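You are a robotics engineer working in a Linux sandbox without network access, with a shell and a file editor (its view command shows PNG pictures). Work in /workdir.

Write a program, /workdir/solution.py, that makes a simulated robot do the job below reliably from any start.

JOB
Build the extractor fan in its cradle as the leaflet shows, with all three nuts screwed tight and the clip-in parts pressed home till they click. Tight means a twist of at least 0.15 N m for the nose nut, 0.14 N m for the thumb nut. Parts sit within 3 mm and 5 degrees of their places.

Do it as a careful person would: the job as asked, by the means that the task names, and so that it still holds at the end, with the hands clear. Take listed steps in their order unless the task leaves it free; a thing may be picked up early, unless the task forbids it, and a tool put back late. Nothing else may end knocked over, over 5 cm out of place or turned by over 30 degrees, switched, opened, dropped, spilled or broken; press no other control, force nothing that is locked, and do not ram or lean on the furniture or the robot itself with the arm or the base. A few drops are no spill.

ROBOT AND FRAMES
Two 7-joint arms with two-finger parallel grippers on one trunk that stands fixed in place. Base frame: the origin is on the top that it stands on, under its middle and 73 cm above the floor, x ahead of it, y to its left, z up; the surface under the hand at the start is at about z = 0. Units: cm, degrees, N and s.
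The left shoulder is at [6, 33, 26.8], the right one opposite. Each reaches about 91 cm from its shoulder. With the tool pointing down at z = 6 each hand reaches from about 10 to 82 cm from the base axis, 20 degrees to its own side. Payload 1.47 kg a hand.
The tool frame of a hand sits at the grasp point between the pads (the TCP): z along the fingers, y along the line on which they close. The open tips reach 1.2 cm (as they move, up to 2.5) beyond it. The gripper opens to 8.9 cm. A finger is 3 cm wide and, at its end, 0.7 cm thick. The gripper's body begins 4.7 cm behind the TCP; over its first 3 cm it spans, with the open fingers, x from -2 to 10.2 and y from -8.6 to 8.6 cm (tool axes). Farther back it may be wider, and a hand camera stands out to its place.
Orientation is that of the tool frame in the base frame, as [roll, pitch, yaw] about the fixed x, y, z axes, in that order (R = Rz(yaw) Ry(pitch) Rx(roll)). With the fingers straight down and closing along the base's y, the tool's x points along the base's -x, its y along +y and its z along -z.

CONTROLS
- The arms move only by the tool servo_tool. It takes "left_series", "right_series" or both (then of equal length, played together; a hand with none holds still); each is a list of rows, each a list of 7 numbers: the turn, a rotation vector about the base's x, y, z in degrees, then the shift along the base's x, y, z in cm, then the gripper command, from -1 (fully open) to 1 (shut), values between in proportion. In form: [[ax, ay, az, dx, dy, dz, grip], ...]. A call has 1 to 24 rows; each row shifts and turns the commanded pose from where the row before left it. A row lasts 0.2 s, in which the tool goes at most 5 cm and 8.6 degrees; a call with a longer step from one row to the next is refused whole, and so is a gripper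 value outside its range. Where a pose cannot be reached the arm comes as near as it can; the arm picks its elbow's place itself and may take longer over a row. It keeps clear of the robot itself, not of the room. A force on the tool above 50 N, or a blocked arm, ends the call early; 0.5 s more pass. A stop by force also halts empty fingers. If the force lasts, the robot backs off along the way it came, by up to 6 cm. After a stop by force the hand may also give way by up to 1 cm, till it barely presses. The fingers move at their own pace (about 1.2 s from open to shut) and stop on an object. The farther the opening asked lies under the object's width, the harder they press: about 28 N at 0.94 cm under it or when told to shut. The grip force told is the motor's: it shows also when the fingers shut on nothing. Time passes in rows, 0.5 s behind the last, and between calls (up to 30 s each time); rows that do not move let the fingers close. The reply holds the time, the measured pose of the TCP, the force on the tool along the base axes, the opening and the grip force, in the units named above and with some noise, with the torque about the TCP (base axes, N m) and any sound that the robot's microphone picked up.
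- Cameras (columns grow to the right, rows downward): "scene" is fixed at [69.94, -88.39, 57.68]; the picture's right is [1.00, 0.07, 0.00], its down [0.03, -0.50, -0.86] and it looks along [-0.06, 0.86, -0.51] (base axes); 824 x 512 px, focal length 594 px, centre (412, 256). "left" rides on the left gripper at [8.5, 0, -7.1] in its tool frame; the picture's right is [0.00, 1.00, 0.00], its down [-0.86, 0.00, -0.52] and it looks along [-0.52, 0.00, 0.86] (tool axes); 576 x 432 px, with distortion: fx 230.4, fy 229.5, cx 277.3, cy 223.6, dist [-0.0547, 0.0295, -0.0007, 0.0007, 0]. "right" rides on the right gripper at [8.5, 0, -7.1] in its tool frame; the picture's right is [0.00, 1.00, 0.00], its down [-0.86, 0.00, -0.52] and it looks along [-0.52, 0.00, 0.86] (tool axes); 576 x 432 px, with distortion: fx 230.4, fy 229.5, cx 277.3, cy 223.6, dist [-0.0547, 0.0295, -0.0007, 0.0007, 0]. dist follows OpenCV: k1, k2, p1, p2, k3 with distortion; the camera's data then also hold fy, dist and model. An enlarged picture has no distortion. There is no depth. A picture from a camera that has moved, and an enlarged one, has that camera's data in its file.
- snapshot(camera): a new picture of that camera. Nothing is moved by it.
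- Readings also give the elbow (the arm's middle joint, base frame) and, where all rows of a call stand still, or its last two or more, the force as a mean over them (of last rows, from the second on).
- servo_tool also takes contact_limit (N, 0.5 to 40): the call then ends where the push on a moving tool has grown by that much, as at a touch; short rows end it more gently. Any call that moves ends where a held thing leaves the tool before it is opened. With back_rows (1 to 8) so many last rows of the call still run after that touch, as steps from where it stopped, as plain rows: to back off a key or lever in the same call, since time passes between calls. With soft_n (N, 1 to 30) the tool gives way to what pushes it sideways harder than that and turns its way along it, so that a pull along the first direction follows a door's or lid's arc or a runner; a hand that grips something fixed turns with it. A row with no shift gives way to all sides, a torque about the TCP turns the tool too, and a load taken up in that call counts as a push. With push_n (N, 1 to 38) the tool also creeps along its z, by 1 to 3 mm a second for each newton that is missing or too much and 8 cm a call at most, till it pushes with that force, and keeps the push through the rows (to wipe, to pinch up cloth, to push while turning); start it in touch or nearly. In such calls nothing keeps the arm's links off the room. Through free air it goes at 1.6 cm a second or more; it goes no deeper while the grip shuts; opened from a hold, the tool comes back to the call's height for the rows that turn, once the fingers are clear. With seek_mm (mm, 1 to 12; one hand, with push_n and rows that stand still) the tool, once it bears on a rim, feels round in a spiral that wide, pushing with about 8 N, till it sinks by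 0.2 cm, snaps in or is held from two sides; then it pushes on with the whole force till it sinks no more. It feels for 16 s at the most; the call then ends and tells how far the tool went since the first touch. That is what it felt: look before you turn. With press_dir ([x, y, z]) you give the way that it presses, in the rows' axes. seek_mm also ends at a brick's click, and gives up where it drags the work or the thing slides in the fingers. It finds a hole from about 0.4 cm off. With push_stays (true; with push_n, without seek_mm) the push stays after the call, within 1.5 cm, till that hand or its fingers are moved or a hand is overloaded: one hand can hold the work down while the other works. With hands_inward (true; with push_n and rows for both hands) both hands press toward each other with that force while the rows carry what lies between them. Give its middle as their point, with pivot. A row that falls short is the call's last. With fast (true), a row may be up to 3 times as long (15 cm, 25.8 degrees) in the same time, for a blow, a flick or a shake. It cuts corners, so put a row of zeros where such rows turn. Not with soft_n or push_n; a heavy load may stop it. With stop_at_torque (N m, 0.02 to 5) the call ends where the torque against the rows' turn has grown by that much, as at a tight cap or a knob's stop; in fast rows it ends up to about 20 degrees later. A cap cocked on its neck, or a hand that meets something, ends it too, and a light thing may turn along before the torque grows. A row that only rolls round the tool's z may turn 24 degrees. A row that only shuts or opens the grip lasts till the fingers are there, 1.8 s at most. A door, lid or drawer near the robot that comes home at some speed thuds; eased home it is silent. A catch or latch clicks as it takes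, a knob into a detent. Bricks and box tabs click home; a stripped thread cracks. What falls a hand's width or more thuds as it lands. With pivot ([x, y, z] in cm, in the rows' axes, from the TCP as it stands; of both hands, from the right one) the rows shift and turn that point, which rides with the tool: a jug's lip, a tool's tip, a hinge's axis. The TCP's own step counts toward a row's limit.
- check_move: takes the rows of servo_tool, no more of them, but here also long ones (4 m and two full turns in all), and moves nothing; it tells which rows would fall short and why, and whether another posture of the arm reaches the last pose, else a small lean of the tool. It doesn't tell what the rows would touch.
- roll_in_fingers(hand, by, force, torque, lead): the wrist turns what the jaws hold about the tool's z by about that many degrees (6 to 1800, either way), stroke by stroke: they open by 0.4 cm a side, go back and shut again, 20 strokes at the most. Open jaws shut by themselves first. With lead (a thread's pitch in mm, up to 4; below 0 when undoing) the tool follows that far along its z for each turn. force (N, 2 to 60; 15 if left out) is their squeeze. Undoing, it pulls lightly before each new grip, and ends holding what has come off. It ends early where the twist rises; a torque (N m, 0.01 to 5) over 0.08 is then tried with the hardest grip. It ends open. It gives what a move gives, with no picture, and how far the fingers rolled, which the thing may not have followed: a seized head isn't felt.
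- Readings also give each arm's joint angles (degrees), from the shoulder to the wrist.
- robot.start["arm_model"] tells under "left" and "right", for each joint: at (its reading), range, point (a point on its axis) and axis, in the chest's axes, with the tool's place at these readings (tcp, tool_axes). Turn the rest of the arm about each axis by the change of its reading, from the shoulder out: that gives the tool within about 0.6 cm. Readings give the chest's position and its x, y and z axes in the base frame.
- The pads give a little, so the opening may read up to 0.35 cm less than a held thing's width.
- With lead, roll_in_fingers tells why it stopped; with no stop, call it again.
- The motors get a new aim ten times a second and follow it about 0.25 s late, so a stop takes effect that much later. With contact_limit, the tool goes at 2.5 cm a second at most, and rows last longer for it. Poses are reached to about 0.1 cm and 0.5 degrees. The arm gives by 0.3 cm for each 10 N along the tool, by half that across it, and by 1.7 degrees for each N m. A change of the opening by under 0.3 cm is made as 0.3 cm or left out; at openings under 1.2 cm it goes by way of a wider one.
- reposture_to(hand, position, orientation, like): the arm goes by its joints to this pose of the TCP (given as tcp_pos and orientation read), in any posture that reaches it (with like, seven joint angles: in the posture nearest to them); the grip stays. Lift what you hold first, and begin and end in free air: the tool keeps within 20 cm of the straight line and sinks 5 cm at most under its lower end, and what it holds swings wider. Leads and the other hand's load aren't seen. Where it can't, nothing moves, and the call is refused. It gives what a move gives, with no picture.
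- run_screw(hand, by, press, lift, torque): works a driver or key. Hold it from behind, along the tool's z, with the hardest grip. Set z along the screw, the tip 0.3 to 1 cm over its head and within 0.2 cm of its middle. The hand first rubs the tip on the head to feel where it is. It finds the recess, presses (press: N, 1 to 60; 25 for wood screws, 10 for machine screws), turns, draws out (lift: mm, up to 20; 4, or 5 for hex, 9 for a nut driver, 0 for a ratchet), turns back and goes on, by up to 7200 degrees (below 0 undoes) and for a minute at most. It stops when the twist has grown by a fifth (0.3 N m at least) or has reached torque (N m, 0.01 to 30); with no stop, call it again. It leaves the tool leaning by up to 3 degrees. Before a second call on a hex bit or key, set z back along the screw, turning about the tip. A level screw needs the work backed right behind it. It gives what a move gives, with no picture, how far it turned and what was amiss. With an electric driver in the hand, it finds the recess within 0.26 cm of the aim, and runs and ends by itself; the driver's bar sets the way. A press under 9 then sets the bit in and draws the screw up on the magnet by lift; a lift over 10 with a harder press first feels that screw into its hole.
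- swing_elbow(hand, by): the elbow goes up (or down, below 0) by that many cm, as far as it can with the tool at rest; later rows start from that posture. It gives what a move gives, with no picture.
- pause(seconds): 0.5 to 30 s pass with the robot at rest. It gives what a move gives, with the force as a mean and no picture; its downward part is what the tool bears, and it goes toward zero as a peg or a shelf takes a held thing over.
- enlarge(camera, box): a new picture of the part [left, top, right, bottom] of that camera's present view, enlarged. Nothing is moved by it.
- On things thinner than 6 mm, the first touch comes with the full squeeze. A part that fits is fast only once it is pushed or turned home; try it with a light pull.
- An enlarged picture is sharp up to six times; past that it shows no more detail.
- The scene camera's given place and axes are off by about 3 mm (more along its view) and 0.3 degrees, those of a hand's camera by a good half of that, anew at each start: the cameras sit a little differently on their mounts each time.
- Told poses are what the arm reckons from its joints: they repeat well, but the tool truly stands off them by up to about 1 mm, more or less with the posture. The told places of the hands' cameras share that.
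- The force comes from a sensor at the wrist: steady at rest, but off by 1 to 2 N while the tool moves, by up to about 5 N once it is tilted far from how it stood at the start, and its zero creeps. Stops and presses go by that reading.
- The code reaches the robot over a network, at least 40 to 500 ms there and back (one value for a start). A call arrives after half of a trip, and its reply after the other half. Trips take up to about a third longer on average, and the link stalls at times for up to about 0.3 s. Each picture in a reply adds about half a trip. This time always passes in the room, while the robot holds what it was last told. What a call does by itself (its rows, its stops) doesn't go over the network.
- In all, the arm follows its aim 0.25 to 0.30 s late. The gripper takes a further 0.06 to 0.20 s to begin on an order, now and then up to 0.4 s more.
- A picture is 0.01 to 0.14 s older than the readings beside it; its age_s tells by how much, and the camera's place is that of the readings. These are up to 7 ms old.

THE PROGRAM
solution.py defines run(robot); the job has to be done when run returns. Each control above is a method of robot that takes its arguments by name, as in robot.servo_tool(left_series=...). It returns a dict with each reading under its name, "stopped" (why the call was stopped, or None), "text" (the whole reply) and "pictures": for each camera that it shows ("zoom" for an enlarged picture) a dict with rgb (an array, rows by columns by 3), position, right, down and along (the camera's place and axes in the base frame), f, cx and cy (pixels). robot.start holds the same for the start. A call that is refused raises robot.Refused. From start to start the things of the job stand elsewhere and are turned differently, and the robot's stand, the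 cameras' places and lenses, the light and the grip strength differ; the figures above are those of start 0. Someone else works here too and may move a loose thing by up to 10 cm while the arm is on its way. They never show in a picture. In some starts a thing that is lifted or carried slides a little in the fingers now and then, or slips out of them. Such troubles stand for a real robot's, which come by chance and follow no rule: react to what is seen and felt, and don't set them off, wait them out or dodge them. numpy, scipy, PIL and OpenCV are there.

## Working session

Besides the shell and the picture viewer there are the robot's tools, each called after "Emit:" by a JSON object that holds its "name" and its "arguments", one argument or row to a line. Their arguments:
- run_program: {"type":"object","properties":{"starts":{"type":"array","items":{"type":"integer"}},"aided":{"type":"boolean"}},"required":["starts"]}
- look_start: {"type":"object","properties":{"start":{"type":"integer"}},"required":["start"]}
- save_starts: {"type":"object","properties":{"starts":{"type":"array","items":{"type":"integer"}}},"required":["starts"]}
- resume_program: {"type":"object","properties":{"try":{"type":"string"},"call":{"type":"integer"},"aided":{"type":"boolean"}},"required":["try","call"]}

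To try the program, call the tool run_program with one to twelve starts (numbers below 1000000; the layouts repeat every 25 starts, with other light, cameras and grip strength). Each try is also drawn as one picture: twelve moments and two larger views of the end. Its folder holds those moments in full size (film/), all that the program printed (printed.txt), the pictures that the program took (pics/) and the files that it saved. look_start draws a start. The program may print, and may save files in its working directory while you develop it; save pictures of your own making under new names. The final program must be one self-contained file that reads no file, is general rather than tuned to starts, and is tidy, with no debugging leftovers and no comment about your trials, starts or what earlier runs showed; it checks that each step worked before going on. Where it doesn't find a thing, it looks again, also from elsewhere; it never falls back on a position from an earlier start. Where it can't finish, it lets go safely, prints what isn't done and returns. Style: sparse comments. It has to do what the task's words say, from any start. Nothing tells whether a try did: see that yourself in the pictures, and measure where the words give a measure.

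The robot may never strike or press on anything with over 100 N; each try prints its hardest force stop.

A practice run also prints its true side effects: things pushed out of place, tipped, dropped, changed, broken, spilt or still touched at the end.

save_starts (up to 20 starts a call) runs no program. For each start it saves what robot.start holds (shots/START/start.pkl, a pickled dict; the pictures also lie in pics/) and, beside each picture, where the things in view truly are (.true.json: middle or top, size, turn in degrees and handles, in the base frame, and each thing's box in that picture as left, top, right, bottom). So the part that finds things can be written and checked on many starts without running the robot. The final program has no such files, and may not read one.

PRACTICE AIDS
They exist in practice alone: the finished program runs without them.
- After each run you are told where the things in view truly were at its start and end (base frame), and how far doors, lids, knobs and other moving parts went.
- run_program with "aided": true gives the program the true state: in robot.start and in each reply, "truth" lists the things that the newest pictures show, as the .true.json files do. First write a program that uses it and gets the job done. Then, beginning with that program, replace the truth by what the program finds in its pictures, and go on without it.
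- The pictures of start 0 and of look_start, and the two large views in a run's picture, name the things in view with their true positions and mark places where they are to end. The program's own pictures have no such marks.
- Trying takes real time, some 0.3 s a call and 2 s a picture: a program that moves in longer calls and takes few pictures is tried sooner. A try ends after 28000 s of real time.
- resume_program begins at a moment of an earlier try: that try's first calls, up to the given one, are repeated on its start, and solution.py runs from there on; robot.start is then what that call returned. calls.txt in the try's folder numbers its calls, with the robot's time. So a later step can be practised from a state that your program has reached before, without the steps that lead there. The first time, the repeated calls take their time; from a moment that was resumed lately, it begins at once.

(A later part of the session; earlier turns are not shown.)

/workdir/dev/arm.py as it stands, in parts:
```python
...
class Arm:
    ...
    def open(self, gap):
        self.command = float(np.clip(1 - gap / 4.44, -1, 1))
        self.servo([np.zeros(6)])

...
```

```bash
cd /workdir && grep -n "#" solution.py | head -80; grep -n "open(\|import \|print(" solution.py
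```

```text
17:# ---------------------------------------------------------------- geometry
223:# ---------------------------------------------------------------- the kit, as the leaflet shows it
365:# ---------------------------------------------------------------- vision
367:# Ranges of (blueness, greenness, brightness) against the mat's colour in the same picture.
517:            # Blur and glare make a thing look a little larger or smaller; that must not pass for distance.
588:# ---------------------------------------------------------------- what lies where
623:            # A slat that has stayed where it was still lies the same way up.
900:# ---------------------------------------------------------------- the arms
936:GIVE = np.array([0.015, 0.015, 0.03])  # cm for each newton, with the tool upright
1127:# ---------------------------------------------------------------- getting about and looking
1185:                # The room is not as believed, so the arms feel their way from here on.
1253:# ---------------------------------------------------------------- grasps and places
1404:            # A long part on its side is too long to be taken by its ends, so it is stood on one of them first.
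1406:            # A finger is too wide to turn a squat part all the way, so that is put down leaning and settles by itself.
1527:# ---------------------------------------------------------------- finding, taking and putting down
1581:                # A find counts as vain until the jaws have had the part.
1649:        # A grasp that comes to nothing is not tried again.
1697:        # The spot stays barred if the part cannot be put down there.
1741:# ---------------------------------------------------------------- putting together
1813:                # The thread has it already.
1816:            # A touch above the rim means that the part hangs lower in the jaws than believed.
1823:            # A nut looks much the same from both ends, and this one may have landed upside down.
1850:        # A part that is jammed high up would give way with a blow under the full force.
1934:            # Opened under load, the jaws would lunge and drag the part along.
1942:                # A slat looks the same from both edges, but only one of them clips in.
2:from contextlib import suppress
3:from functools import lru_cache
4:from itertools import chain, islice, product
6:import cv2
7:import numpy as np
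8:from numpy.lib.stride_tricks import sliding_window_view
9:from scipy.linalg import block_diag
10:from scipy.spatial.transform import Rotation
2027:                print(f'While letting go: {trouble}.')
2035:        print(f'Stopped: {trouble}. Not fitted:', ', '.join(seat.kind.name for seat in builder.todo))
```

View /workdir/runs/053_start113/film.png

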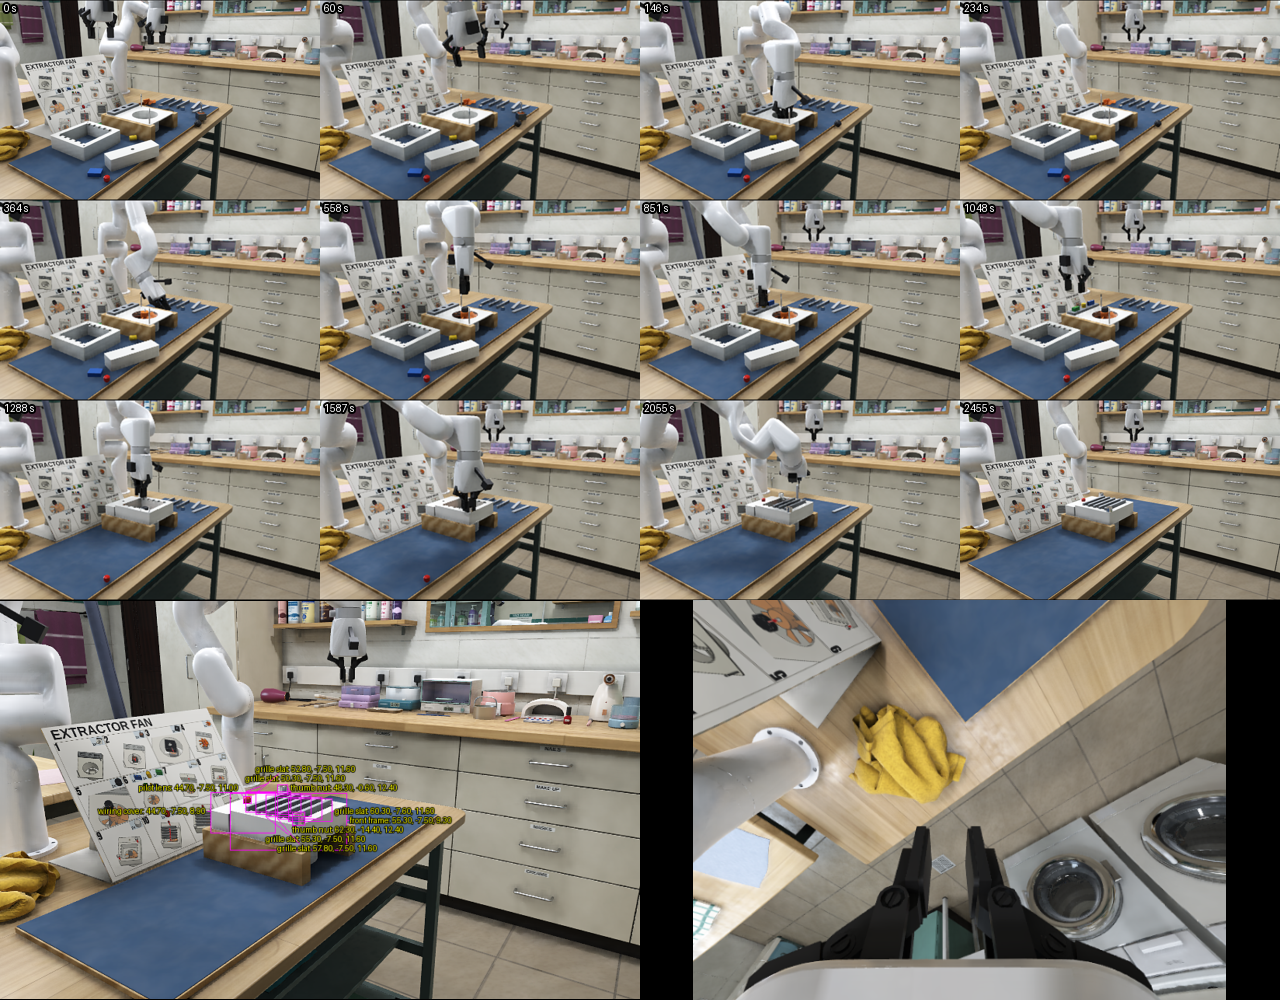

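```bash
cd /workdir && for d in runs/053_start*; do echo "== $d"; awk '{print $4}' $d/calls.txt | sort | uniq -c | tr '\n' ' '; echo; tail -1 $d/calls.txt; done; grep -v "servo_tool$\|reposture_to$\|enlarge$\|snapshot$" runs/053_start111/calls.txt | head -40
```

```text
== runs/053_start102
    142 enlarge     112 reposture_to       3 roll_in_fingers     805 servo_tool 
1062 1764.1 s reposture_to
== runs/053_start103
    126 enlarge      93 reposture_to       3 roll_in_fingers     764 servo_tool 
986 1582.4 s reposture_to
== runs/053_start104
    120 enlarge      99 reposture_to       3 roll_in_fingers     715 servo_tool 
937 1440.2 s reposture_to
== runs/053_start105
    149 enlarge     123 reposture_to       3 roll_in_fingers     853 servo_tool 
1128 1672.8 s reposture_to
== runs/053_start106
    129 enlarge     103 reposture_to       3 roll_in_fingers     771 servo_tool 
1006 1561.3 s reposture_to
== runs/053_start107
    122 enlarge      93 reposture_to       3 roll_in_fingers     722 servo_tool 
940 1413.0 s reposture_to
== runs/053_start108
    131 enlarge     103 reposture_to       3 roll_in_fingers     749 servo_tool 
986 1617.7 s reposture_to
== runs/053_start109
    127 enlarge      99 reposture_to       3 roll_in_fingers     752 servo_tool 
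981 1471.2 s reposture_to
== runs/053_start110
    132 enlarge     103 reposture_to       3 roll_in_fingers     735 servo_tool 
973 1695.6 s reposture_to
== runs/053_start111
    173 enlarge     143 reposture_to       3 roll_in_fingers     950 servo_tool 
1269 2057.6 s reposture_to
== runs/053_start112
    113 enlarge      86 reposture_to       3 roll_in_fingers     690 servo_tool 
892 1377.3 s reposture_to
== runs/053_start113
    170 enlarge     150 reposture_to       6 roll_in_fingers     978 servo_tool 
1304 2455.2 s reposture_to
302 507.7 s roll_in_fingers
694 1126.5 s roll_in_fingers
806 1312.9 s roll_in_fingers
```

```bash
cd /workdir && sed -n 1527,2037p solution.py
```

```text
# ---------------------------------------------------------------- finding, taking and putting down

class Handler(Worker):
    def __init__(self, robot):
        super().__init__(robot)
        self.planner = None

    def side_views(self, middle, radius, way, margin=1, sides=3):
        yaws = range(20, 360, 360 // sides)
        eyes = [middle + (1 + radius / 10) * (16 * Z + 12 * turn(Z, yaw) @ way) for yaw in yaws]
        return [self.view_from(eye, middle + CORNERS * radius * [1, 1, 0.5], margin) for eye in eyes]

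    def locate(self, views, on_fan=False):
        """Checks the loose parts that these pictures cover, and looks in them for those that are missing."""
        bench = self.bench
        loose = [thing for thing in bench.things if thing.loose]
        for thing in loose:
            if thing.pose and (near := nearest(views, thing.middle)):
                if bench.refit(thing, thing.pose, near)[1] < 0.45:
                    thing.forget()
        for thing in loose:
            if thing.score < thing.enough:
                pose, score = bench.search(thing, views, on_fan)
                if 0.3 < score < thing.enough:
                    with suppress(Trouble):
                        close = self.side_views(pose(thing.kind.middle), thing.kind.radius + 2, Y)
                        pose, score = bench.search(thing, close, on_fan)
                if score > max(thing.least_score, thing.score):
                    thing.found(pose, score)

    def survey(self, turned=0):
        views = [view for cell in self.cells() for view in self.scan(cell, turned)]
        if not turned:
            self.bench.find_clutter(views)
            for arm in self.arms:
                arm.mind(self.bench.clutter)
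        self.locate(views)

    def find_missing(self):
        """Looks where missing parts were last seen, then on the fan and all over the bench, and from other sides."""
        def missing(most=1):
            return [thing for thing in self.bench.things if thing.score < min(thing.enough, most)]
        for thing in missing():
            if thing.last_seen is not None and thing in missing():
                mat = self.bench.mat.pose
                self.locate(self.scan(mat(np.clip(mat.local(thing.last_seen), [-13, -36, 0], [13, 36, 0])), 60))
        for turned, most in ((0, 1), (90, 0.55)):
            if any(thing.last_seen is not None for thing in missing(most)):
                views = self.side_views(self.bench.housing.pose([-2.5, 0, 2]), 9, turn(Z, turned) @ [0, 0.6, 0], 4)
                self.locate(views, on_fan=True)
            if missing(most):
                self.survey(turned)
        for thing in self.bench.things:
            if thing.pose and thing.score < 1:
                # A find counts as vain until the jaws have had the part.
                thing.score, thing.vain_finds = 1, thing.vain_finds + [thing.middle]

    def confirm(self, thing, views):
        """Brings a loose part's pose up to date from new pictures; tells whether it lay as believed."""
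        if not any(view.shows(thing.pose(thing.kind.core), self.bench.bodies(thing)).any() for view in views):
            return True
        pose, match = self.bench.refit(thing, thing.pose, views)
        if not self.bench.credible(thing, pose, views):
            pose, match = fit(thing.kind.shape, thing.pose, views, (0.2, 0.12, 0.08), belief(0.03, 0.5),
                              self.bench.around(thing, pose))
        score = max(match, self.bench.least_match(thing, pose, views)) * self.bench.credible(thing, pose, views) ** 0.5
        if score < (0.66 if thing.kind in LARGE else 0.45):
            thing.forget()
            raise Trouble(f'the {thing.kind.name} is not where it was')
        if thing.views and not thing.flat:
            both, better = self.bench.refit(thing, thing.pose, thing.views + views, (0.2, 0.12, 0.08))
            pose = both if better > 0.6 else pose
        if thing.kind in (HOOD, COVER, FRAME, LENS) and not thing.top_known:
            other, better = self.bench.refit(thing, flipped(thing.kind, pose), views)
            pose = other if better > match + (0.1 if thing.last_seen is None else 0.03) else pose
            thing.top_known = abs(better - match) > 0.1
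        same = length(pose(thing.kind.middle) - thing.middle) < 0.5 and angle(pose.R[2], thing.pose.R[2]) < 8
        thing.pose = pose
        if thing.kind in MARKED:
            end = sum(marked_end(thing.kind, pose, view, self.bench.bodies(thing)) for view in views)
            if end < 0:
                thing.pose = flipped(thing.kind, pose)
            thing.top_known |= end != 0
            return same and end >= 0
        if thing.kind is SLAT and pose.R[2, 2] < -0.1 and not thing.top_known:
            thing.pose = flipped(SLAT, pose)
        return same

    def inspect(self, thing):
        """A closer look at a part that leans, or whose top is not yet known."""
        if thing.flat and (thing.top_known or thing.kind not in MARKED) or thing.views:
            return
        axis = thing.pose.R[:, 2]
        way = unit(axis * [1, 1, 0]) if abs(axis[2]) < 0.7 else Y
        views = self.side_views(thing.middle, thing.kind.radius, way, sides=2 if thing.last_seen is None else 3)
        self.confirm(thing, views)
        thing.views = views

    def check_grip(self, arm):
        if not arm.holds:
            raise Trouble(f'the {arm.held.kind.name} is not between the jaws')

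    def take(self, arm, thing, grasp):
        """From just behind the grasp pose: closes in, shuts the jaws, and notes how the part then sits in them."""
        tool = thing.pose * grasp.hold
        arm.move(tool.shifted(-2.5 * tool.R[:, 2]), contact_limit=8)
        if not arm.move(tool, 0.5, contact_limit=5):
            if length(arm.pose.p - tool.p) > 0.35:
                arm.shift(-4 * tool.R[:, 2])
                thing.forget()
                raise Trouble(f'the jaws met something on their way to the {thing.kind.name}')
            arm.shift(0.1 * Z)
        elif length(arm.pose.p - tool.p) > 0.12:
            arm.move(tool, contact_limit=5)
        arm.set_gap(0)
        hold, y = thing.pose.inv() * arm.pose, grasp.hold.R[:, 1]
        hold = hold.nudged(np.r_[y * (y @ (grasp.hold.p - hold.p)), np.cross(hold.R[:, 1], y)])
        width = arm.gap + 0.1 if grasp.skew and 0.6 < arm.gap < grasp.width else grasp.width
        arm.held, arm.grasp, thing.views = thing, Grasp(hold, width, grasp.slack), []
        self.check_grip(arm)

    def pick(self, arm, thing, grasp):
        # A grasp that comes to nothing is not tried again.
        self.planner.failed.append(thing.pose * grasp.hold)
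        arm.set_gap(grasp.opening)
        self.go(arm, self.planner.hover(arm, thing.pose * grasp.hold))
        if not self.confirm(thing, [arm.look(thing.body.corners, 1.0)]):
            return False
        self.take(arm, thing, grasp)
        self.planner.failed, thing.vain_finds = [], []
        hand, others = self.hand(arm), self.bench.bodies(thing)
        lengthwise = [way for way in np.outer([1, -1], thing.pose.R[:, 1]) if thing.kind in LONG and way[2] > 0.3]
        way = max([Z, -arm.pose.R[:, 2], *lengthwise], key=lambda way: min(
            hand.at(arm.pose.shifted(k * way)).clearance(others, 0.1) for k in (1, 2.5, 4)))
        arm.shift(4 * way, 1.0, contact_limit=12)
        self.check_grip(arm)
        return True

    def check_hold(self, arm, view):
        """Fits the held part in a picture of its own hand: as it was taken, or as having slid down in the jaws."""
        self.check_grip(arm)
        thing, tool = arm.held, arm.pose
        shape, believed, axes = thing.kind.shape, tool * arm.grasp.hold.inv(), tool.R.T
        lever = tool([0, 0, 1.8]) - believed.p
        start = slide(shape, believed, [view], 0.25, plane=axes[:2] * [[1], [0.6]])
        firm = belief([0.01 if thing.kind is SLAT else 0.15, 0.1, 0.01], [0.5, 0.5, 0.7], tool.R, lever)
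        pose, match = fit(shape, start, [view], (0.15, 0.1, 0.06), firm, anchor=believed)
        slid, slack = [], belief([0.02, 0.1, 0.5], [1.5, 5, 1], tool.R, lever)
        for spin in np.outer([0, -0.15, 0.15, -0.35, 0.35] if match < 0.6 else [0], axes[1]):
            start = believed.nudged(np.r_[np.cross(lever, spin) - 0.5 * Z, spin])
            start = slide(shape, start, [view], 0.9, plane=np.array([0.15 * axes[1], Z]))
            slid.append(fit(shape, start, [view], (0.3, 0.2, 0.15, 0.1, 0.06), slack))
        other, better = best(slid)
        step = believed.step_to(other)
        if better > match + 0.08 and (abs(step[2]) > 0.25 or np.degrees(length(step[3:])) * thing.kind.radius > 8):
            pose, match = other, better
        if match > 0.35:
            arm.grasp.hold = pose.inv() * tool
        thing.pose = arm.carried

    def let_go(self, arm, slack):
        thing = arm.held
        thing.pose = arm.carried
        arm.set_gap(arm.grasp.width + 2 * slack)
        arm.held = None
        arm.withdraw(self.planner.hover(arm, arm.pose) or arm.pose.shifted(-4 * arm.pose.R[:, 2]))
        return thing

    def put_down(self, arm, place):
        thing, planned, taken = arm.held, place * arm.grasp.hold, self.planner.taken
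        # The spot stays barred if the part cannot be put down there.
        self.planner.taken = taken + thing.kind.body.at(place)
        self.go(arm, self.reachable(arm, planned, planned.p[2] + 3) or planned)
        self.check_hold(arm, arm.look(arm.carried(thing.kind.body.corners)))
        tool = place * arm.grasp.hold
        if arm.solve(tool) is None or PALM.at(tool).clearance(self.bench.obstacles(thing)) < 0.2:
            tool = planned
        if not arm.move(tool.shifted(0.6 * Z), contact_limit=5) and arm.pose.p[2] > tool.p[2] + 1:
            arm.shift(5 * Z)
            raise Trouble('the spot is not bare')
        arm.move(tool.shifted(-0.6 * Z), 0.15, contact_limit=3)
        if length(arm.pose.p - tool.p) > 1.5:
            raise Trouble(f'the {thing.kind.name} has not come down on the mat')
        self.planner.taken = taken
        self.let_go(arm, 0.6)
        thing.pose = self.bench.levelled(thing.kind, thing.pose, 35) or thing.pose
        self.confirm(thing, [arm.look(thing.body.corners, 1.0)])

    def put_down_anyhow(self, arm):
        thing = arm.held
        self.check_hold(arm, arm.look(arm.carried(thing.kind.body.corners), 2.0))
        for side in (Z, rest_side(thing.kind, thing.pose.R[2])):
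            for place in self.planner.places(arm, thing, arm.grasp, side):
                return self.put_down(arm, place)
        upright = turn(Z, 150 * arm.sign) @ DOWN @ arm.grasp.hold.R.T
        for spot in self.planner.spots(thing):
            return self.put_down(arm, self.bench.lowered(thing.kind, centred(thing.kind, spot, upright)))
        raise Trouble(f'there is no room to put the {thing.kind.name} down')

    def shift_part(self, thing, arm, grasp, place):
        if self.pick(arm, thing, grasp):
            self.put_down(arm, place)

    def shove(self, thing, arm, tool, shift):
        back = -4 * tool.R[:, 2]
        arm.set_gap(0)
        self.go(arm, tool.shifted(back))
        if arm.move(tool, 0.5, contact_limit=5):
            arm.shift(shift, 0.5, contact_limit=8)
            thing.pose = thing.pose.shifted(arm.pose.p - tool.p)
            arm.shift(-0.5 * unit(shift))
        arm.shift(back, contact_limit=8)


# ---------------------------------------------------------------- putting together

def persist(step, tries):
    """Runs a step till it gets through without trouble."""
    for _ in range(tries - 1):
        try:
            return step()
        except Trouble:
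            continue
    return step()


class Builder(Handler):
    def __init__(self, robot):
        super().__init__(robot)
        self.todo = list(SEATS)

    def sight_base(self, seat, views, pose=None, depth=0.1):
        """Where this hand sees the part that bears the seat."""
        base = self.bench.base(seat)
        seen, match = fit(base.kind.shape, pose or base.pose, views, (0.3, 0.2, 0.12, 0.08, 0.06),
                          belief([0.15, 0.15, depth], [0.15, 0.15, 0.4]), self.bench.bodies(base))
        return seen if match > 0.35 else pose or base.pose

    def insert(self, arm, seat, turned):
        """Brings the held part past the mouth of its seat, and gives its place as this hand sees it."""
        thing, base, offset = arm.held, self.bench.base(seat), seat.pose * turned

        def tool(height):
            return (seen * offset).shifted(height * Z) * arm.grasp.hold

        def height():
            return arm.pose.p[2] - tool(0).p[2]

        def inside():
            mouth = min(seat.entry, 1) - 0.14 if seat.fix == 'click' else seat.entry - 0.25
            return height() < mouth or self.link.clicks > clicks

        def close_up():
            points = np.r_[arm.carried(thing.kind.body.corners), (seen * offset)(thing.kind.body.corners)]
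            return arm.look(points, 1.0)
        seen, clicks = base.pose, self.link.clicks
        self.go(arm, self.reachable(arm, tool(seat.clear + 1.5), 0) or tool(seat.clear + 0.5))
        view = close_up()
        self.check_hold(arm, view)
        wide = arm.look(base.body.corners)
        seen = self.sight_base(seat, [wide, view])
        if PALM.at(tool(0)).clearance(self.bench.obstacles(thing)) < 0.2 or arm.solve(tool(0)) is None or \
                fingers(arm.gap).at(tool(0)).clearance(self.bench.bodies(thing)) < -0.15:
            raise Trouble(f'the {thing.kind.name} has slid too far in the jaws')
        arm.move(tool(seat.clear + 0.4), contact_limit=10)
        for attempt in range(5):
            if not arm.move(tool(seat.entry + 0.25), 0.5, contact_limit=6) and height() > seat.entry + 0.5:
                break
            arm.settle(tool(seat.entry + 0.25))
            arm.tare()
            arm.shift(-(seat.entry + 0.5) * Z, 0.15, contact_limit=4)
            self.check_grip(arm)
            touch = height()
            if not inside() and seat.fix == 'click':
                for force in (5, 11):
                    if not inside():
                        self.push(arm, force)
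                    if not inside() and seat.kind in LONG:
                        self.wiggle(arm)
                arm.relax()
            if not inside() and attempt:
                arm.servo([STILL] * 2, push_n=10, seek_mm=1 + attempt)
            if inside():
                return seen * offset
            arm.shift(0.3 * Z)
            if seat.fix == 'screw' and arm.force[2] < -2.5:
                # The thread has it already.
                arm.shift(-0.3 * Z)
                return seen * offset
            # A touch above the rim means that the part hangs lower in the jaws than believed.
            arm.grasp.hold = arm.grasp.hold.shifted(np.clip(touch - seat.entry, 0, 0.3) * Z)
            view = close_up()
            self.check_hold(arm, view)
            seen = self.sight_base(seat, [view], seen, 0.01)
        arm.move(tool(seat.clear + 1.5))
        if seat.fix == 'screw' and thing.last_seen is not None:
            # A nut looks much the same from both ends, and this one may have landed upside down.
            arm.grasp.hold = flipped(thing.kind, arm.carried).inv() * arm.pose
        raise Trouble(f'the {thing.kind.name} does not go in')

    def push(self, arm, most):
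        """From a touch, pushes down in stages till a click or this force, and makes good the arm's sideways give."""
        start, inward, clicks = arm.pose.p, unit((arm.shoulder - arm.pose.p) * [1, 1, 0]), self.link.clicks
        for _ in range(10):
            depth, slant = min(0.5, (most - arm.force[2]) / 16), np.clip(0.1 + arm.force[2] / 25, 0.1, 0.35)
            if depth < 0.1 or self.link.clicks > clicks:
                break
            arm.shift(depth * (slant * inward - Z) + (start - arm.pose.p + arm.force / 45) * [1, 1, 0], 0.15)

    def wiggle(self, arm):
        """Works a long part to and fro under load, so that an end on the rim drops in."""
        moves = (np.r_[0, 0, 0, 0.15 * arm.pose.R[:, 0]], np.r_[0.6 * Z, 0, 0, 0])
        arm.servo([k * move for move in moves for k in (1, 1, 0, -1, -1, -1, -1, 0, 1, 1)])

    def press(self, arm, thing, along):
        """Presses a part home with the fingertips, that far along its y from its middle."""
        gap = 2.0 if thing.kind is HOOD else 0.0
        spot = thing.middle + along * thing.pose.R[:, 1]
        tool = Pose([*spot[:2], thing.body.corners[:, 2].max() + tip_reach(gap)], arm.pose.R)
        arm.set_gap(gap)
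        arm.move(tool.shifted(1.5 * Z), contact_limit=10)
        arm.tare()
        arm.move(tool.shifted(-0.3 * Z), 0.2, contact_limit=4)
        # A part that is jammed high up would give way with a blow under the full force.
        self.push(arm, 46 if arm.pose.p[2] < tool.p[2] + 0.7 else 20)
        arm.relax()
        arm.withdraw(tool.shifted(6 * Z))

    def screw(self, arm, place):
        """Runs a nut down in long strokes, then tightens it with the hardest grip."""
        height, lowest = arm.pose.p[2] - 0.05, (place * arm.grasp.hold).p[2]
        arm.shift(-0.1 * Z)
        for _ in range(22):
            rows = int((arm.sign * arm.read('joint angles')[6] + 120) // 20)
            free = arm.servo([[0, 0, -20, 0, 0, -PITCH / 18]] * rows, stop_at_torque=0.1)
            self.check_grip(arm)
            if free:
                height = max(height - rows * PITCH / 18, lowest - 0.05)
            else:
                reply = self.link.call('roll_in_fingers', hand=arm.side, by=180, force=15, torque=TIGHT,
                                       lead=10 * PITCH)
                if 'torque asked' in (reply['stopped'] or ''):
                    return
            arm.set_gap(arm.grasp.width + 0.8)
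            arm.servo([[0, 0, 24, 0, 0, 0]] * int((120 - arm.sign * arm.read('joint angles')[6]) // 24))
            arm.settle(Pose([*place.p[:2], height], turn(Z, Pose(R=arm.pose.R @ DOWN).yaw) @ DOWN))
            arm.set_gap(0)
        raise Trouble(f'the {arm.held.kind.name} does not get tight')

    def sight(self, arm, thing):
        """A fitted part's pose as a new picture shows it, and how well that matches."""
        view, others = arm.look(thing.body.corners, 1.0), self.bench.bodies(thing)
        shape, reaches = thing.kind.shape, (0.3, 0.2, 0.12, 0.08)
        starts = [thing.pose.nudged(np.r_[0, 0, 0, lean * arm.pose.R[:, 0]]) for lean in np.radians([0, 5, -5])]
        pose, match = best(fit(shape, start, [view], reaches, belief([0.07, 0.07, 0.15], [6, 6, 3]), others, thing.pose)
                           for start in starts)
        if match < 0.7 and thing.kind.radius < 4:
            starts = [Pose(thing.pose.p + 0.45 * Z, turn(turn(Z, yaw) @ X, lean) @ thing.pose.R)
                      for yaw, lean in [(0, 0), *product(range(0, 360, 45), (15, 30))]]
            other, better = best(fit(shape, slide(shape, start, [view], 0.4, others), [view], reaches,
                                     belief([0.2, 0.2, 0.15], [10, 10, 3]), others) for start in starts)
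            pose, match = (other, better) if better > match + 0.2 else (pose, match)
        return pose, match

    def verify(self, arm, thing, proud):
        """Checks that the part stands at its place, no more than that much too high."""
        pose, match = self.sight(arm, thing)
        error = pose.p - thing.pose.p
        if match < 0.45:
            thing.forget()
        elif length(error[:2]) > 0.3 or error[2] > proud or pose.tilt > 12:
            thing.pose = pose
        else:
            return
        raise Trouble(f'the {thing.kind.name} does not sit in its place')

    def leans(self, arm, thing):
        pose, match = self.sight(arm, thing)
        return match > 0.5 and abs(np.degrees(turn_between(thing.pose.R, pose.R) @ arm.pose.R[:, 0])) > 3

    def regrip(self, arm, thing):
        """Shuts the jaws on a part in its seat once more, which sets it upright."""
        tool = thing.pose * arm.grasp.hold
        arm.set_gap(arm.grasp.width + 0.8)
        arm.move(tool.shifted(4 * Z))
        arm.tare()
        if not arm.move(tool, 0.5, contact_limit=5) and arm.pose.p[2] > tool.p[2] + 0.4:
            arm.withdraw(tool.shifted(6 * Z))
            return False
        arm.set_gap(0)
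        arm.held = thing
        return True

    def clip(self, arm, seat, place, clicks):
        """Pushes a part home in the jaws, then with the fingertips, till it has clicked and stands upright."""
        def clicked():
            return self.link.clicks > clicks
        thing = arm.held
        for attempt in range(3):
            if attempt and not clicked():
                arm.shift(0.35 * Z)
                arm.shift(-Z, 0.15, contact_limit=4)
            for force in (12, 20 if seat.kind in MARKED else 26):
                if not clicked():
                    self.push(arm, force)
                if not clicked() and seat.kind in LONG and force == 12:
                    self.wiggle(arm)
            # Opened under load, the jaws would lunge and drag the part along.
            arm.relax()
            self.let_go(arm, 0.25).pose = place
            for along in {SLAT: [0], COVER: [0, 4, -4]}.get(seat.kind, [0, 0]):
                if not clicked():
                    self.verify(arm, thing, seat.entry)
                    self.press(arm, thing, along)
            if seat.kind is SLAT and not clicked():
                # A slat looks the same from both edges, but only one of them clips in.
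                thing.pose, thing.top_known = flipped(SLAT, thing.pose), True
                break
            if clicked() and not self.leans(arm, thing) or attempt == 2 or not self.regrip(arm, thing):
                break
        if not clicked():
            raise Trouble(f'the {thing.kind.name} has not clicked')

    def fasten(self, arm, seat, turned):
        thing, clicks = arm.held, self.link.clicks
        place = self.insert(arm, seat, turned)
        if seat.fix == 'click':
            self.clip(arm, seat, place, clicks)
        else:
            if seat.fix == 'screw':
                self.screw(arm, place)
            else:
                arm.move((place * arm.grasp.hold).shifted(-0.7 * Z), 0.15, contact_limit=8)
            self.let_go(arm, 0.25).pose = place
            self.verify(arm, thing, 0.25)
        thing.loose = False

    def mount(self, seat):
        for _ in range(10):
            things = [t for t in self.bench.things if t.kind is seat.kind and t.loose and t.pose]
            if not things:
                raise Trouble(f'the {seat.kind.name} is not to be seen')
            thing = min(things, key=lambda t: (t.middle[2] < PLATE_HEIGHT, not t.top_known, t.pose.tilt // 10,
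                                               t.middle[0] * (-1 if seat.pose.p[0] > 6 else 1)))
            self.inspect(thing)
            move = self.planner.next_move(thing, seat)
            if not move:
                if push := self.planner.shove(thing):
                    self.shove(thing, *push)
                self.planner.failed = []
                thing.forget()
                raise Trouble(f'no hand gets at the {seat.kind.name}')
            part, arm, grasp, place = move
            if place is not None:
                self.shift_part(*move)
                continue
            turned = self.planner.seatings(arm, thing, seat, grasp)[0]
            if self.pick(arm, thing, grasp):
                return self.fasten(arm, seat, turned)
        raise Trouble(f'the {seat.kind.name} cannot be brought to its seat')

    def empty_hands(self):
        for arm in self.arms:
            if arm.held:
                arm.set_gap(0)
                if arm.holds:
                    self.put_down_anyhow(arm)
                else:
                    self.let_go(arm, 0.6).forget()

    def next_step(self):
        self.empty_hands()
        self.find_missing()
        if self.todo[0].kind is COVER:
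            self.clear_surroundings()
        self.mount(self.todo[0])
        self.todo.pop(0)

    def build(self):
        persist(self.find_station, 3)
        self.planner = Planner(self.bench, self.arms)
        persist(self.survey, 3)
        while self.todo:
            persist(self.next_step, 14)

    def clear_surroundings(self):
        """Moves aside what the fan would shield from the hands once it is taller."""
        for thing in self.bench.things:
            if thing.loose and thing.pose and thing.kind not in (COVER, FRAME) and self.planner.hemmed_in(thing):
                if move := self.planner.aside(thing, self.planner.taken):
                    self.shift_part(*move)

    def finish(self):
        for _ in range(3 if self.bench.mat.pose else 0):
            try:
                self.empty_hands()
                for arm in self.arms:
                    self.park(arm)
                return
            except Trouble as trouble:
                print(f'While letting go: {trouble}.')


def run(robot):
    builder = Builder(robot)
    try:
        builder.build()
    except Trouble as trouble:
        print(f'Stopped: {trouble}. Not fitted:', ', '.join(seat.kind.name for seat in builder.todo))
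    finally:
        builder.finish()
```

```bash
cd /workdir && cat > dev/bursts.py <<'EOF'
import glob,re,sys
for d in sorted(glob.glob('runs/053_start*')):
    L=[l.split() for l in open(d+'/calls.txt')]
    names=[l[3] for l in L]; t=[float(l[1]) for l in L]
    out=[];i=0;pic=0
    picidx=[]
    for n in names:
        if n=='enlarge': pic+=1
        picidx.append(pic)
    while i<len(names):
        if names[i]=='enlarge':
            j=i;cnt=1
            while True:
                k=j+1;nservo=0
                while k<len(names) and names[k]!='enlarge':
                    nservo+=names[k]=='servo_tool';k+=1
                if k<len(names) and nservo==0 and k-j>1:
                    j=k;cnt+=1
                else:break
            if cnt>=3: out.append(f'call{i+1}@{t[i]:.0f}s x{cnt} pic{picidx[i]}')
            i=j+1
        else:i+=1
    print(d[-3:],out,'rolls',[ (i+1,t[i]) for i,n in enumerate(names) if n=='roll_in_fingers'])
EOF
python3 dev/bursts.py; ls runs/053_start113/pics | head; ls runs/053_start113/pics | wc -l; ls runs/053_start113/film
```

```text
102 ['call3@8s x22 pic1', 'call283@492s x3 pic43', 'call382@657s x3 pic57', 'call451@767s x3 pic69', 'call803@1361s x3 pic103'] rolls [(280, 488.3), (667, 1135.9), (797, 1353.2)]
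103 ['call3@7s x20 pic1', 'call271@461s x3 pic38', 'call347@579s x3 pic50', 'call429@702s x3 pic63', 'call444@725s x5 pic67'] rolls [(268, 457.8), (694, 1127.7), (817, 1331.5)]
104 ['call3@8s x20 pic1', 'call277@453s x3 pic43', 'call362@573s x3 pic56', 'call415@643s x3 pic65'] rolls [(274, 450.1), (625, 967.9), (751, 1172.3)]
105 ['call3@7s x22 pic1', 'call380@580s x3 pic60', 'call453@682s x3 pic73', 'call948@1403s x3 pic124'] rolls [(293, 459.4), (684, 1030.4), (801, 1209.8)]
106 ['call3@7s x22 pic1', 'call161@284s x3 pic36', 'call311@502s x3 pic46', 'call334@543s x3 pic51', 'call476@750s x3 pic73'] rolls [(308, 498.8), (715, 1115.0), (848, 1333.0)]
107 ['call3@7s x20 pic1', 'call285@448s x3 pic44', 'call308@485s x3 pic49', 'call359@557s x3 pic58', 'call419@645s x3 pic68'] rolls [(282, 444.8), (634, 971.5), (763, 1174.1)]
108 ['call3@8s x20 pic1', 'call445@756s x3 pic70'] rolls [(288, 492.0), (690, 1155.6), (815, 1357.2)]
109 ['call3@7s x22 pic1', 'call296@476s x3 pic45', 'call381@604s x3 pic58', 'call446@696s x3 pic70'] rolls [(293, 472.6), (682, 1045.0), (805, 1232.1)]
110 ['call3@8s x20 pic1', 'call282@525s x3 pic45', 'call367@670s x3 pic58', 'call440@794s x3 pic71', 'call458@825s x5 pic75'] rolls [(279, 521.4), (711, 1249.8), (815, 1438.1)]
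111 ['call3@8s x22 pic1', 'call159@287s x3 pic38', 'call305@511s x3 pic48', 'call383@631s x3 pic60', 'call447@735s x3 pic72', 'call812@1320s x3 pic106', 'call871@1413s x6 pic114'] rolls [(302, 507.7), (694, 1126.5), (806, 1312.9)]
112 ['call3@7s x20 pic1', 'call236@401s x3 pic37', 'call305@502s x3 pic49', 'call360@582s x3 pic58'] rolls [(233, 397.4), (580, 923.4), (704, 1117.3)]
113 ['call3@8s x20 pic1', 'call165@327s x3 pic38', 'call292@558s x3 pic47', 'call373@707s x3 pic60', 'call389@738s x3 pic64', 'call483@914s x3 pic80'] rolls [(289, 554.6), (713, 1352.9), (723, 1378.5), (842, 1614.3), (852, 1635.9), (862, 1660.4)]
000_left.json
000_left.png
000_right.json
000_right.png
000_scene.json
000_scene.png
004_zoom.json
004_zoom.png
006_zoom.json
006_zoom.png
346
00_0s.png
01_60s.png
02_146s.png
03_234s.png
04_364s.png
05_558s.png
06_851s.png
07_1048s.png
08_1288s.png
09_1587s.png
10_2055s.png
11_2455s.png
```

```bash
cd /workdir && cat > dev/sheet53.py <<'EOF'
import glob,sys
from PIL import Image,ImageDraw
s,a,b=sys.argv[1],int(sys.argv[2]),int(sys.argv[3])
d=f'runs/053_start{s}'
F=sorted(glob.glob(d+'/pics/*_zoom.png'),key=lambda f:int(f.split('/')[-1].split('_')[0]))
T=[float(l.split()[1]) for l in open(d+'/calls.txt') if l.split()[3]=='enlarge']
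F=list(enumerate(zip(F,T),1))[a-1:b]
W,H,C=200,150,9
im=Image.new('RGB',(W*C,H*((len(F)+C-1)//C)))
for k,(n,(f,t)) in enumerate(F):
    p=Image.open(f).convert('RGB');p.thumbnail((W,H))
    im.paste(p,(k%C*W,k//C*H));dr=ImageDraw.Draw(im);dr.rectangle([k%C*W,k//C*H,k%C*W+64,k//C*H+11],fill='black');dr.text((k%C*W+1,k//C*H),f'{n} {t:.0f}s',fill='yellow')
im.save(f'/tmp/sheet_{s}_{a}.png')
EOF
python3 dev/sheet53.py 113 100 171; python3 dev/sheet53.py 111 102 173; python3 dev/sheet53.py 105 105 149; python3 dev/sheet53.py 102 98 142
```

```text
(no output)
```

View /tmp/sheet_113_100.png

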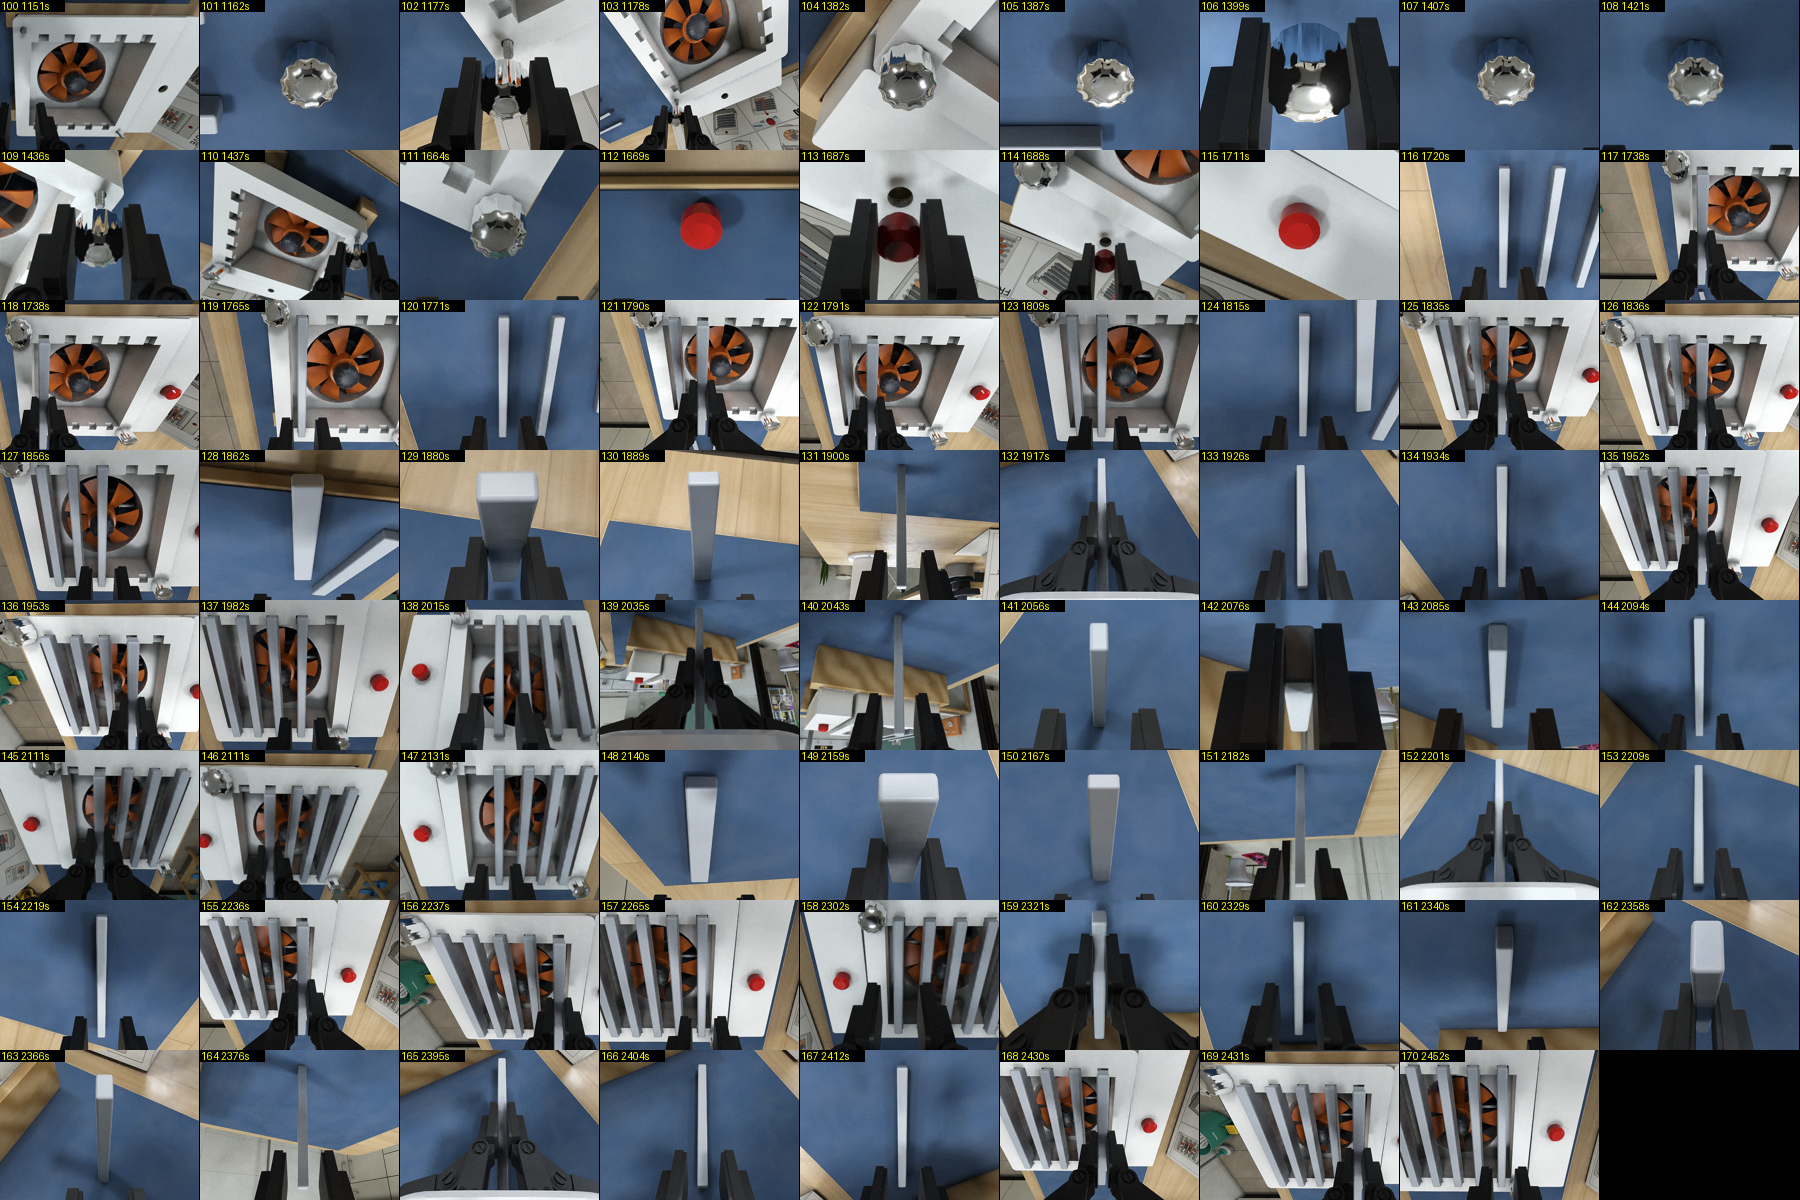

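View /tmp/sheet_111_102.png

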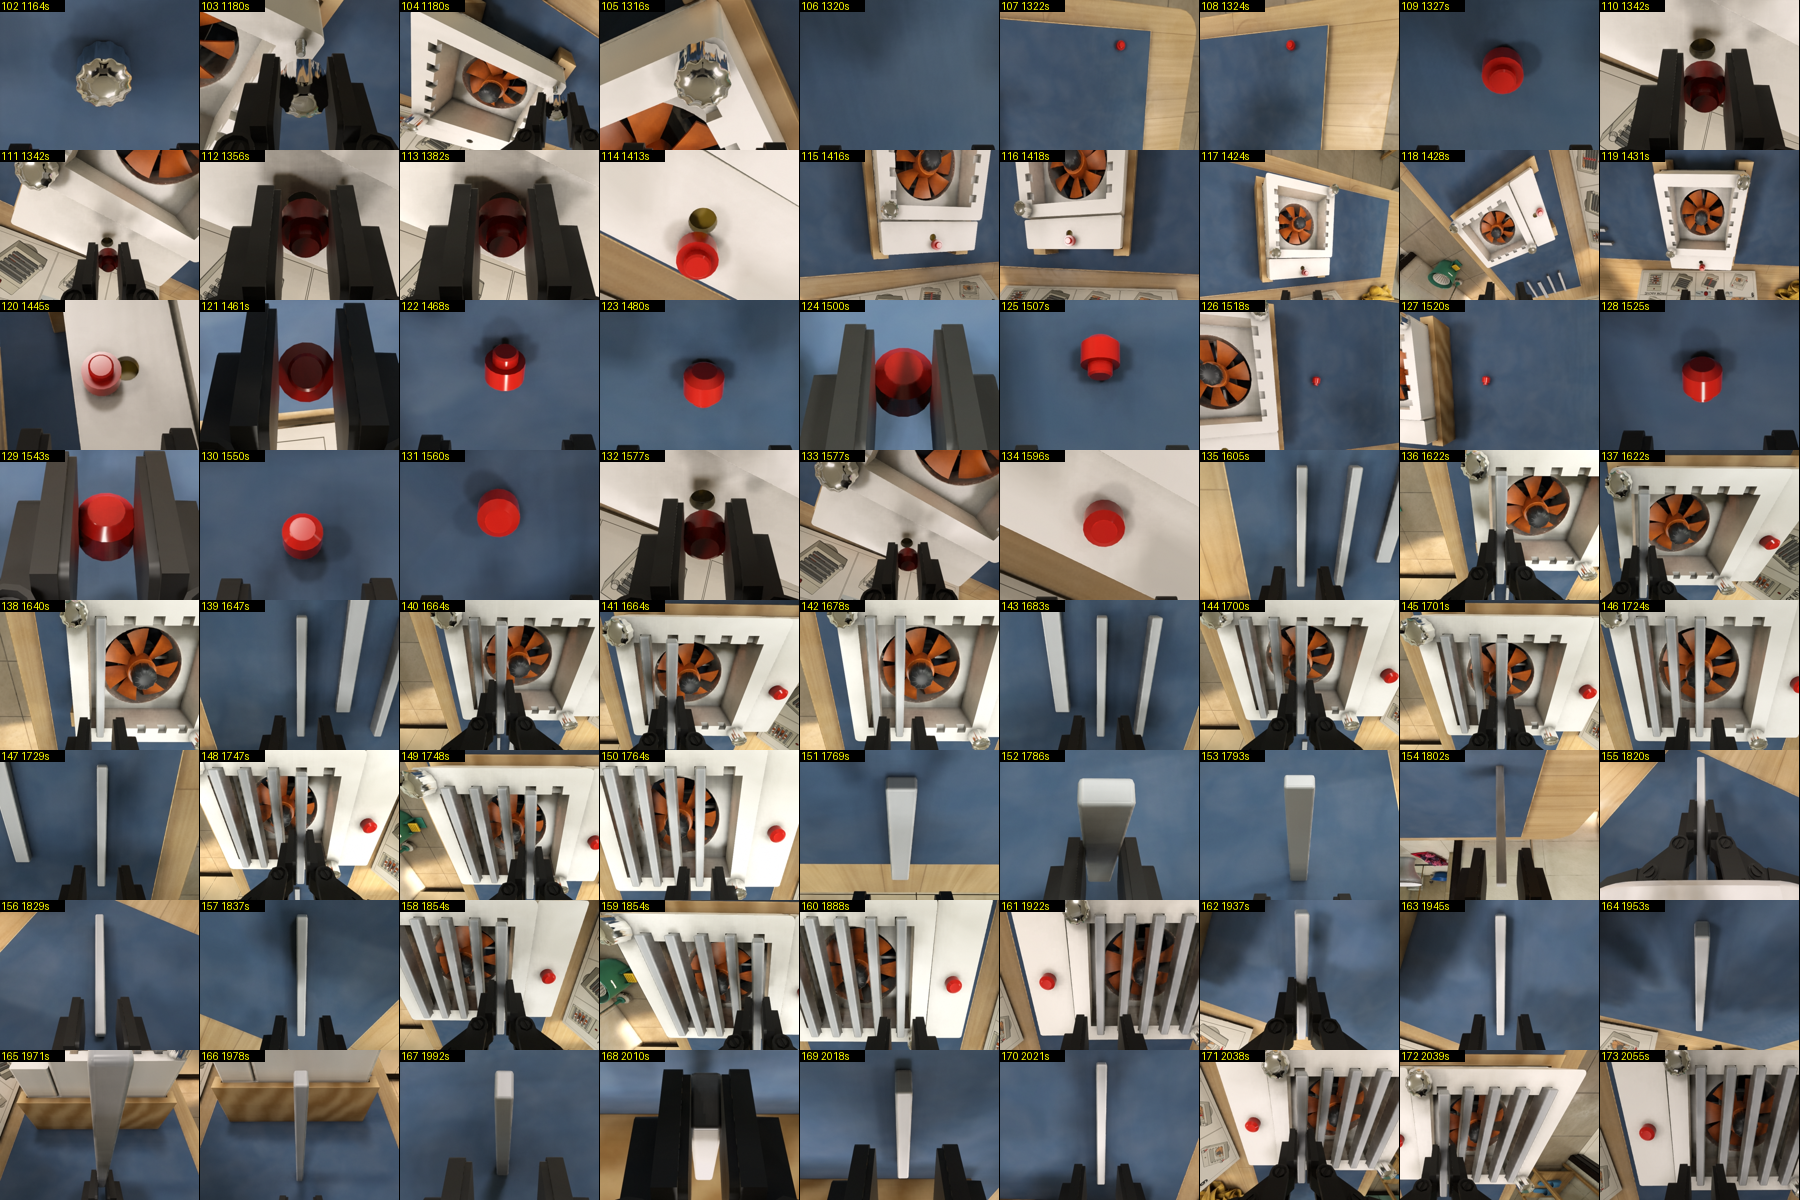

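```bash
cd /workdir && sed -i 's/W,H,C=200,150,9/W,H,C=160,120,12/' dev/sheet53.py && for s in 102 103 104 105 106 107 108 109 110 112; do python3 dev/sheet53.py $s 21 170; done; python3 dev/sheet53.py 111 21 104; python3 dev/sheet53.py 113 21 104; ls /tmp/sheet_1*_21.png
```

```text
/tmp/sheet_102_21.png
/tmp/sheet_103_21.png
/tmp/sheet_104_21.png
/tmp/sheet_105_21.png
/tmp/sheet_106_21.png
/tmp/sheet_107_21.png
/tmp/sheet_108_21.png
/tmp/sheet_109_21.png
/tmp/sheet_110_21.png
/tmp/sheet_111_21.png
/tmp/sheet_112_21.png
/tmp/sheet_113_21.png
```

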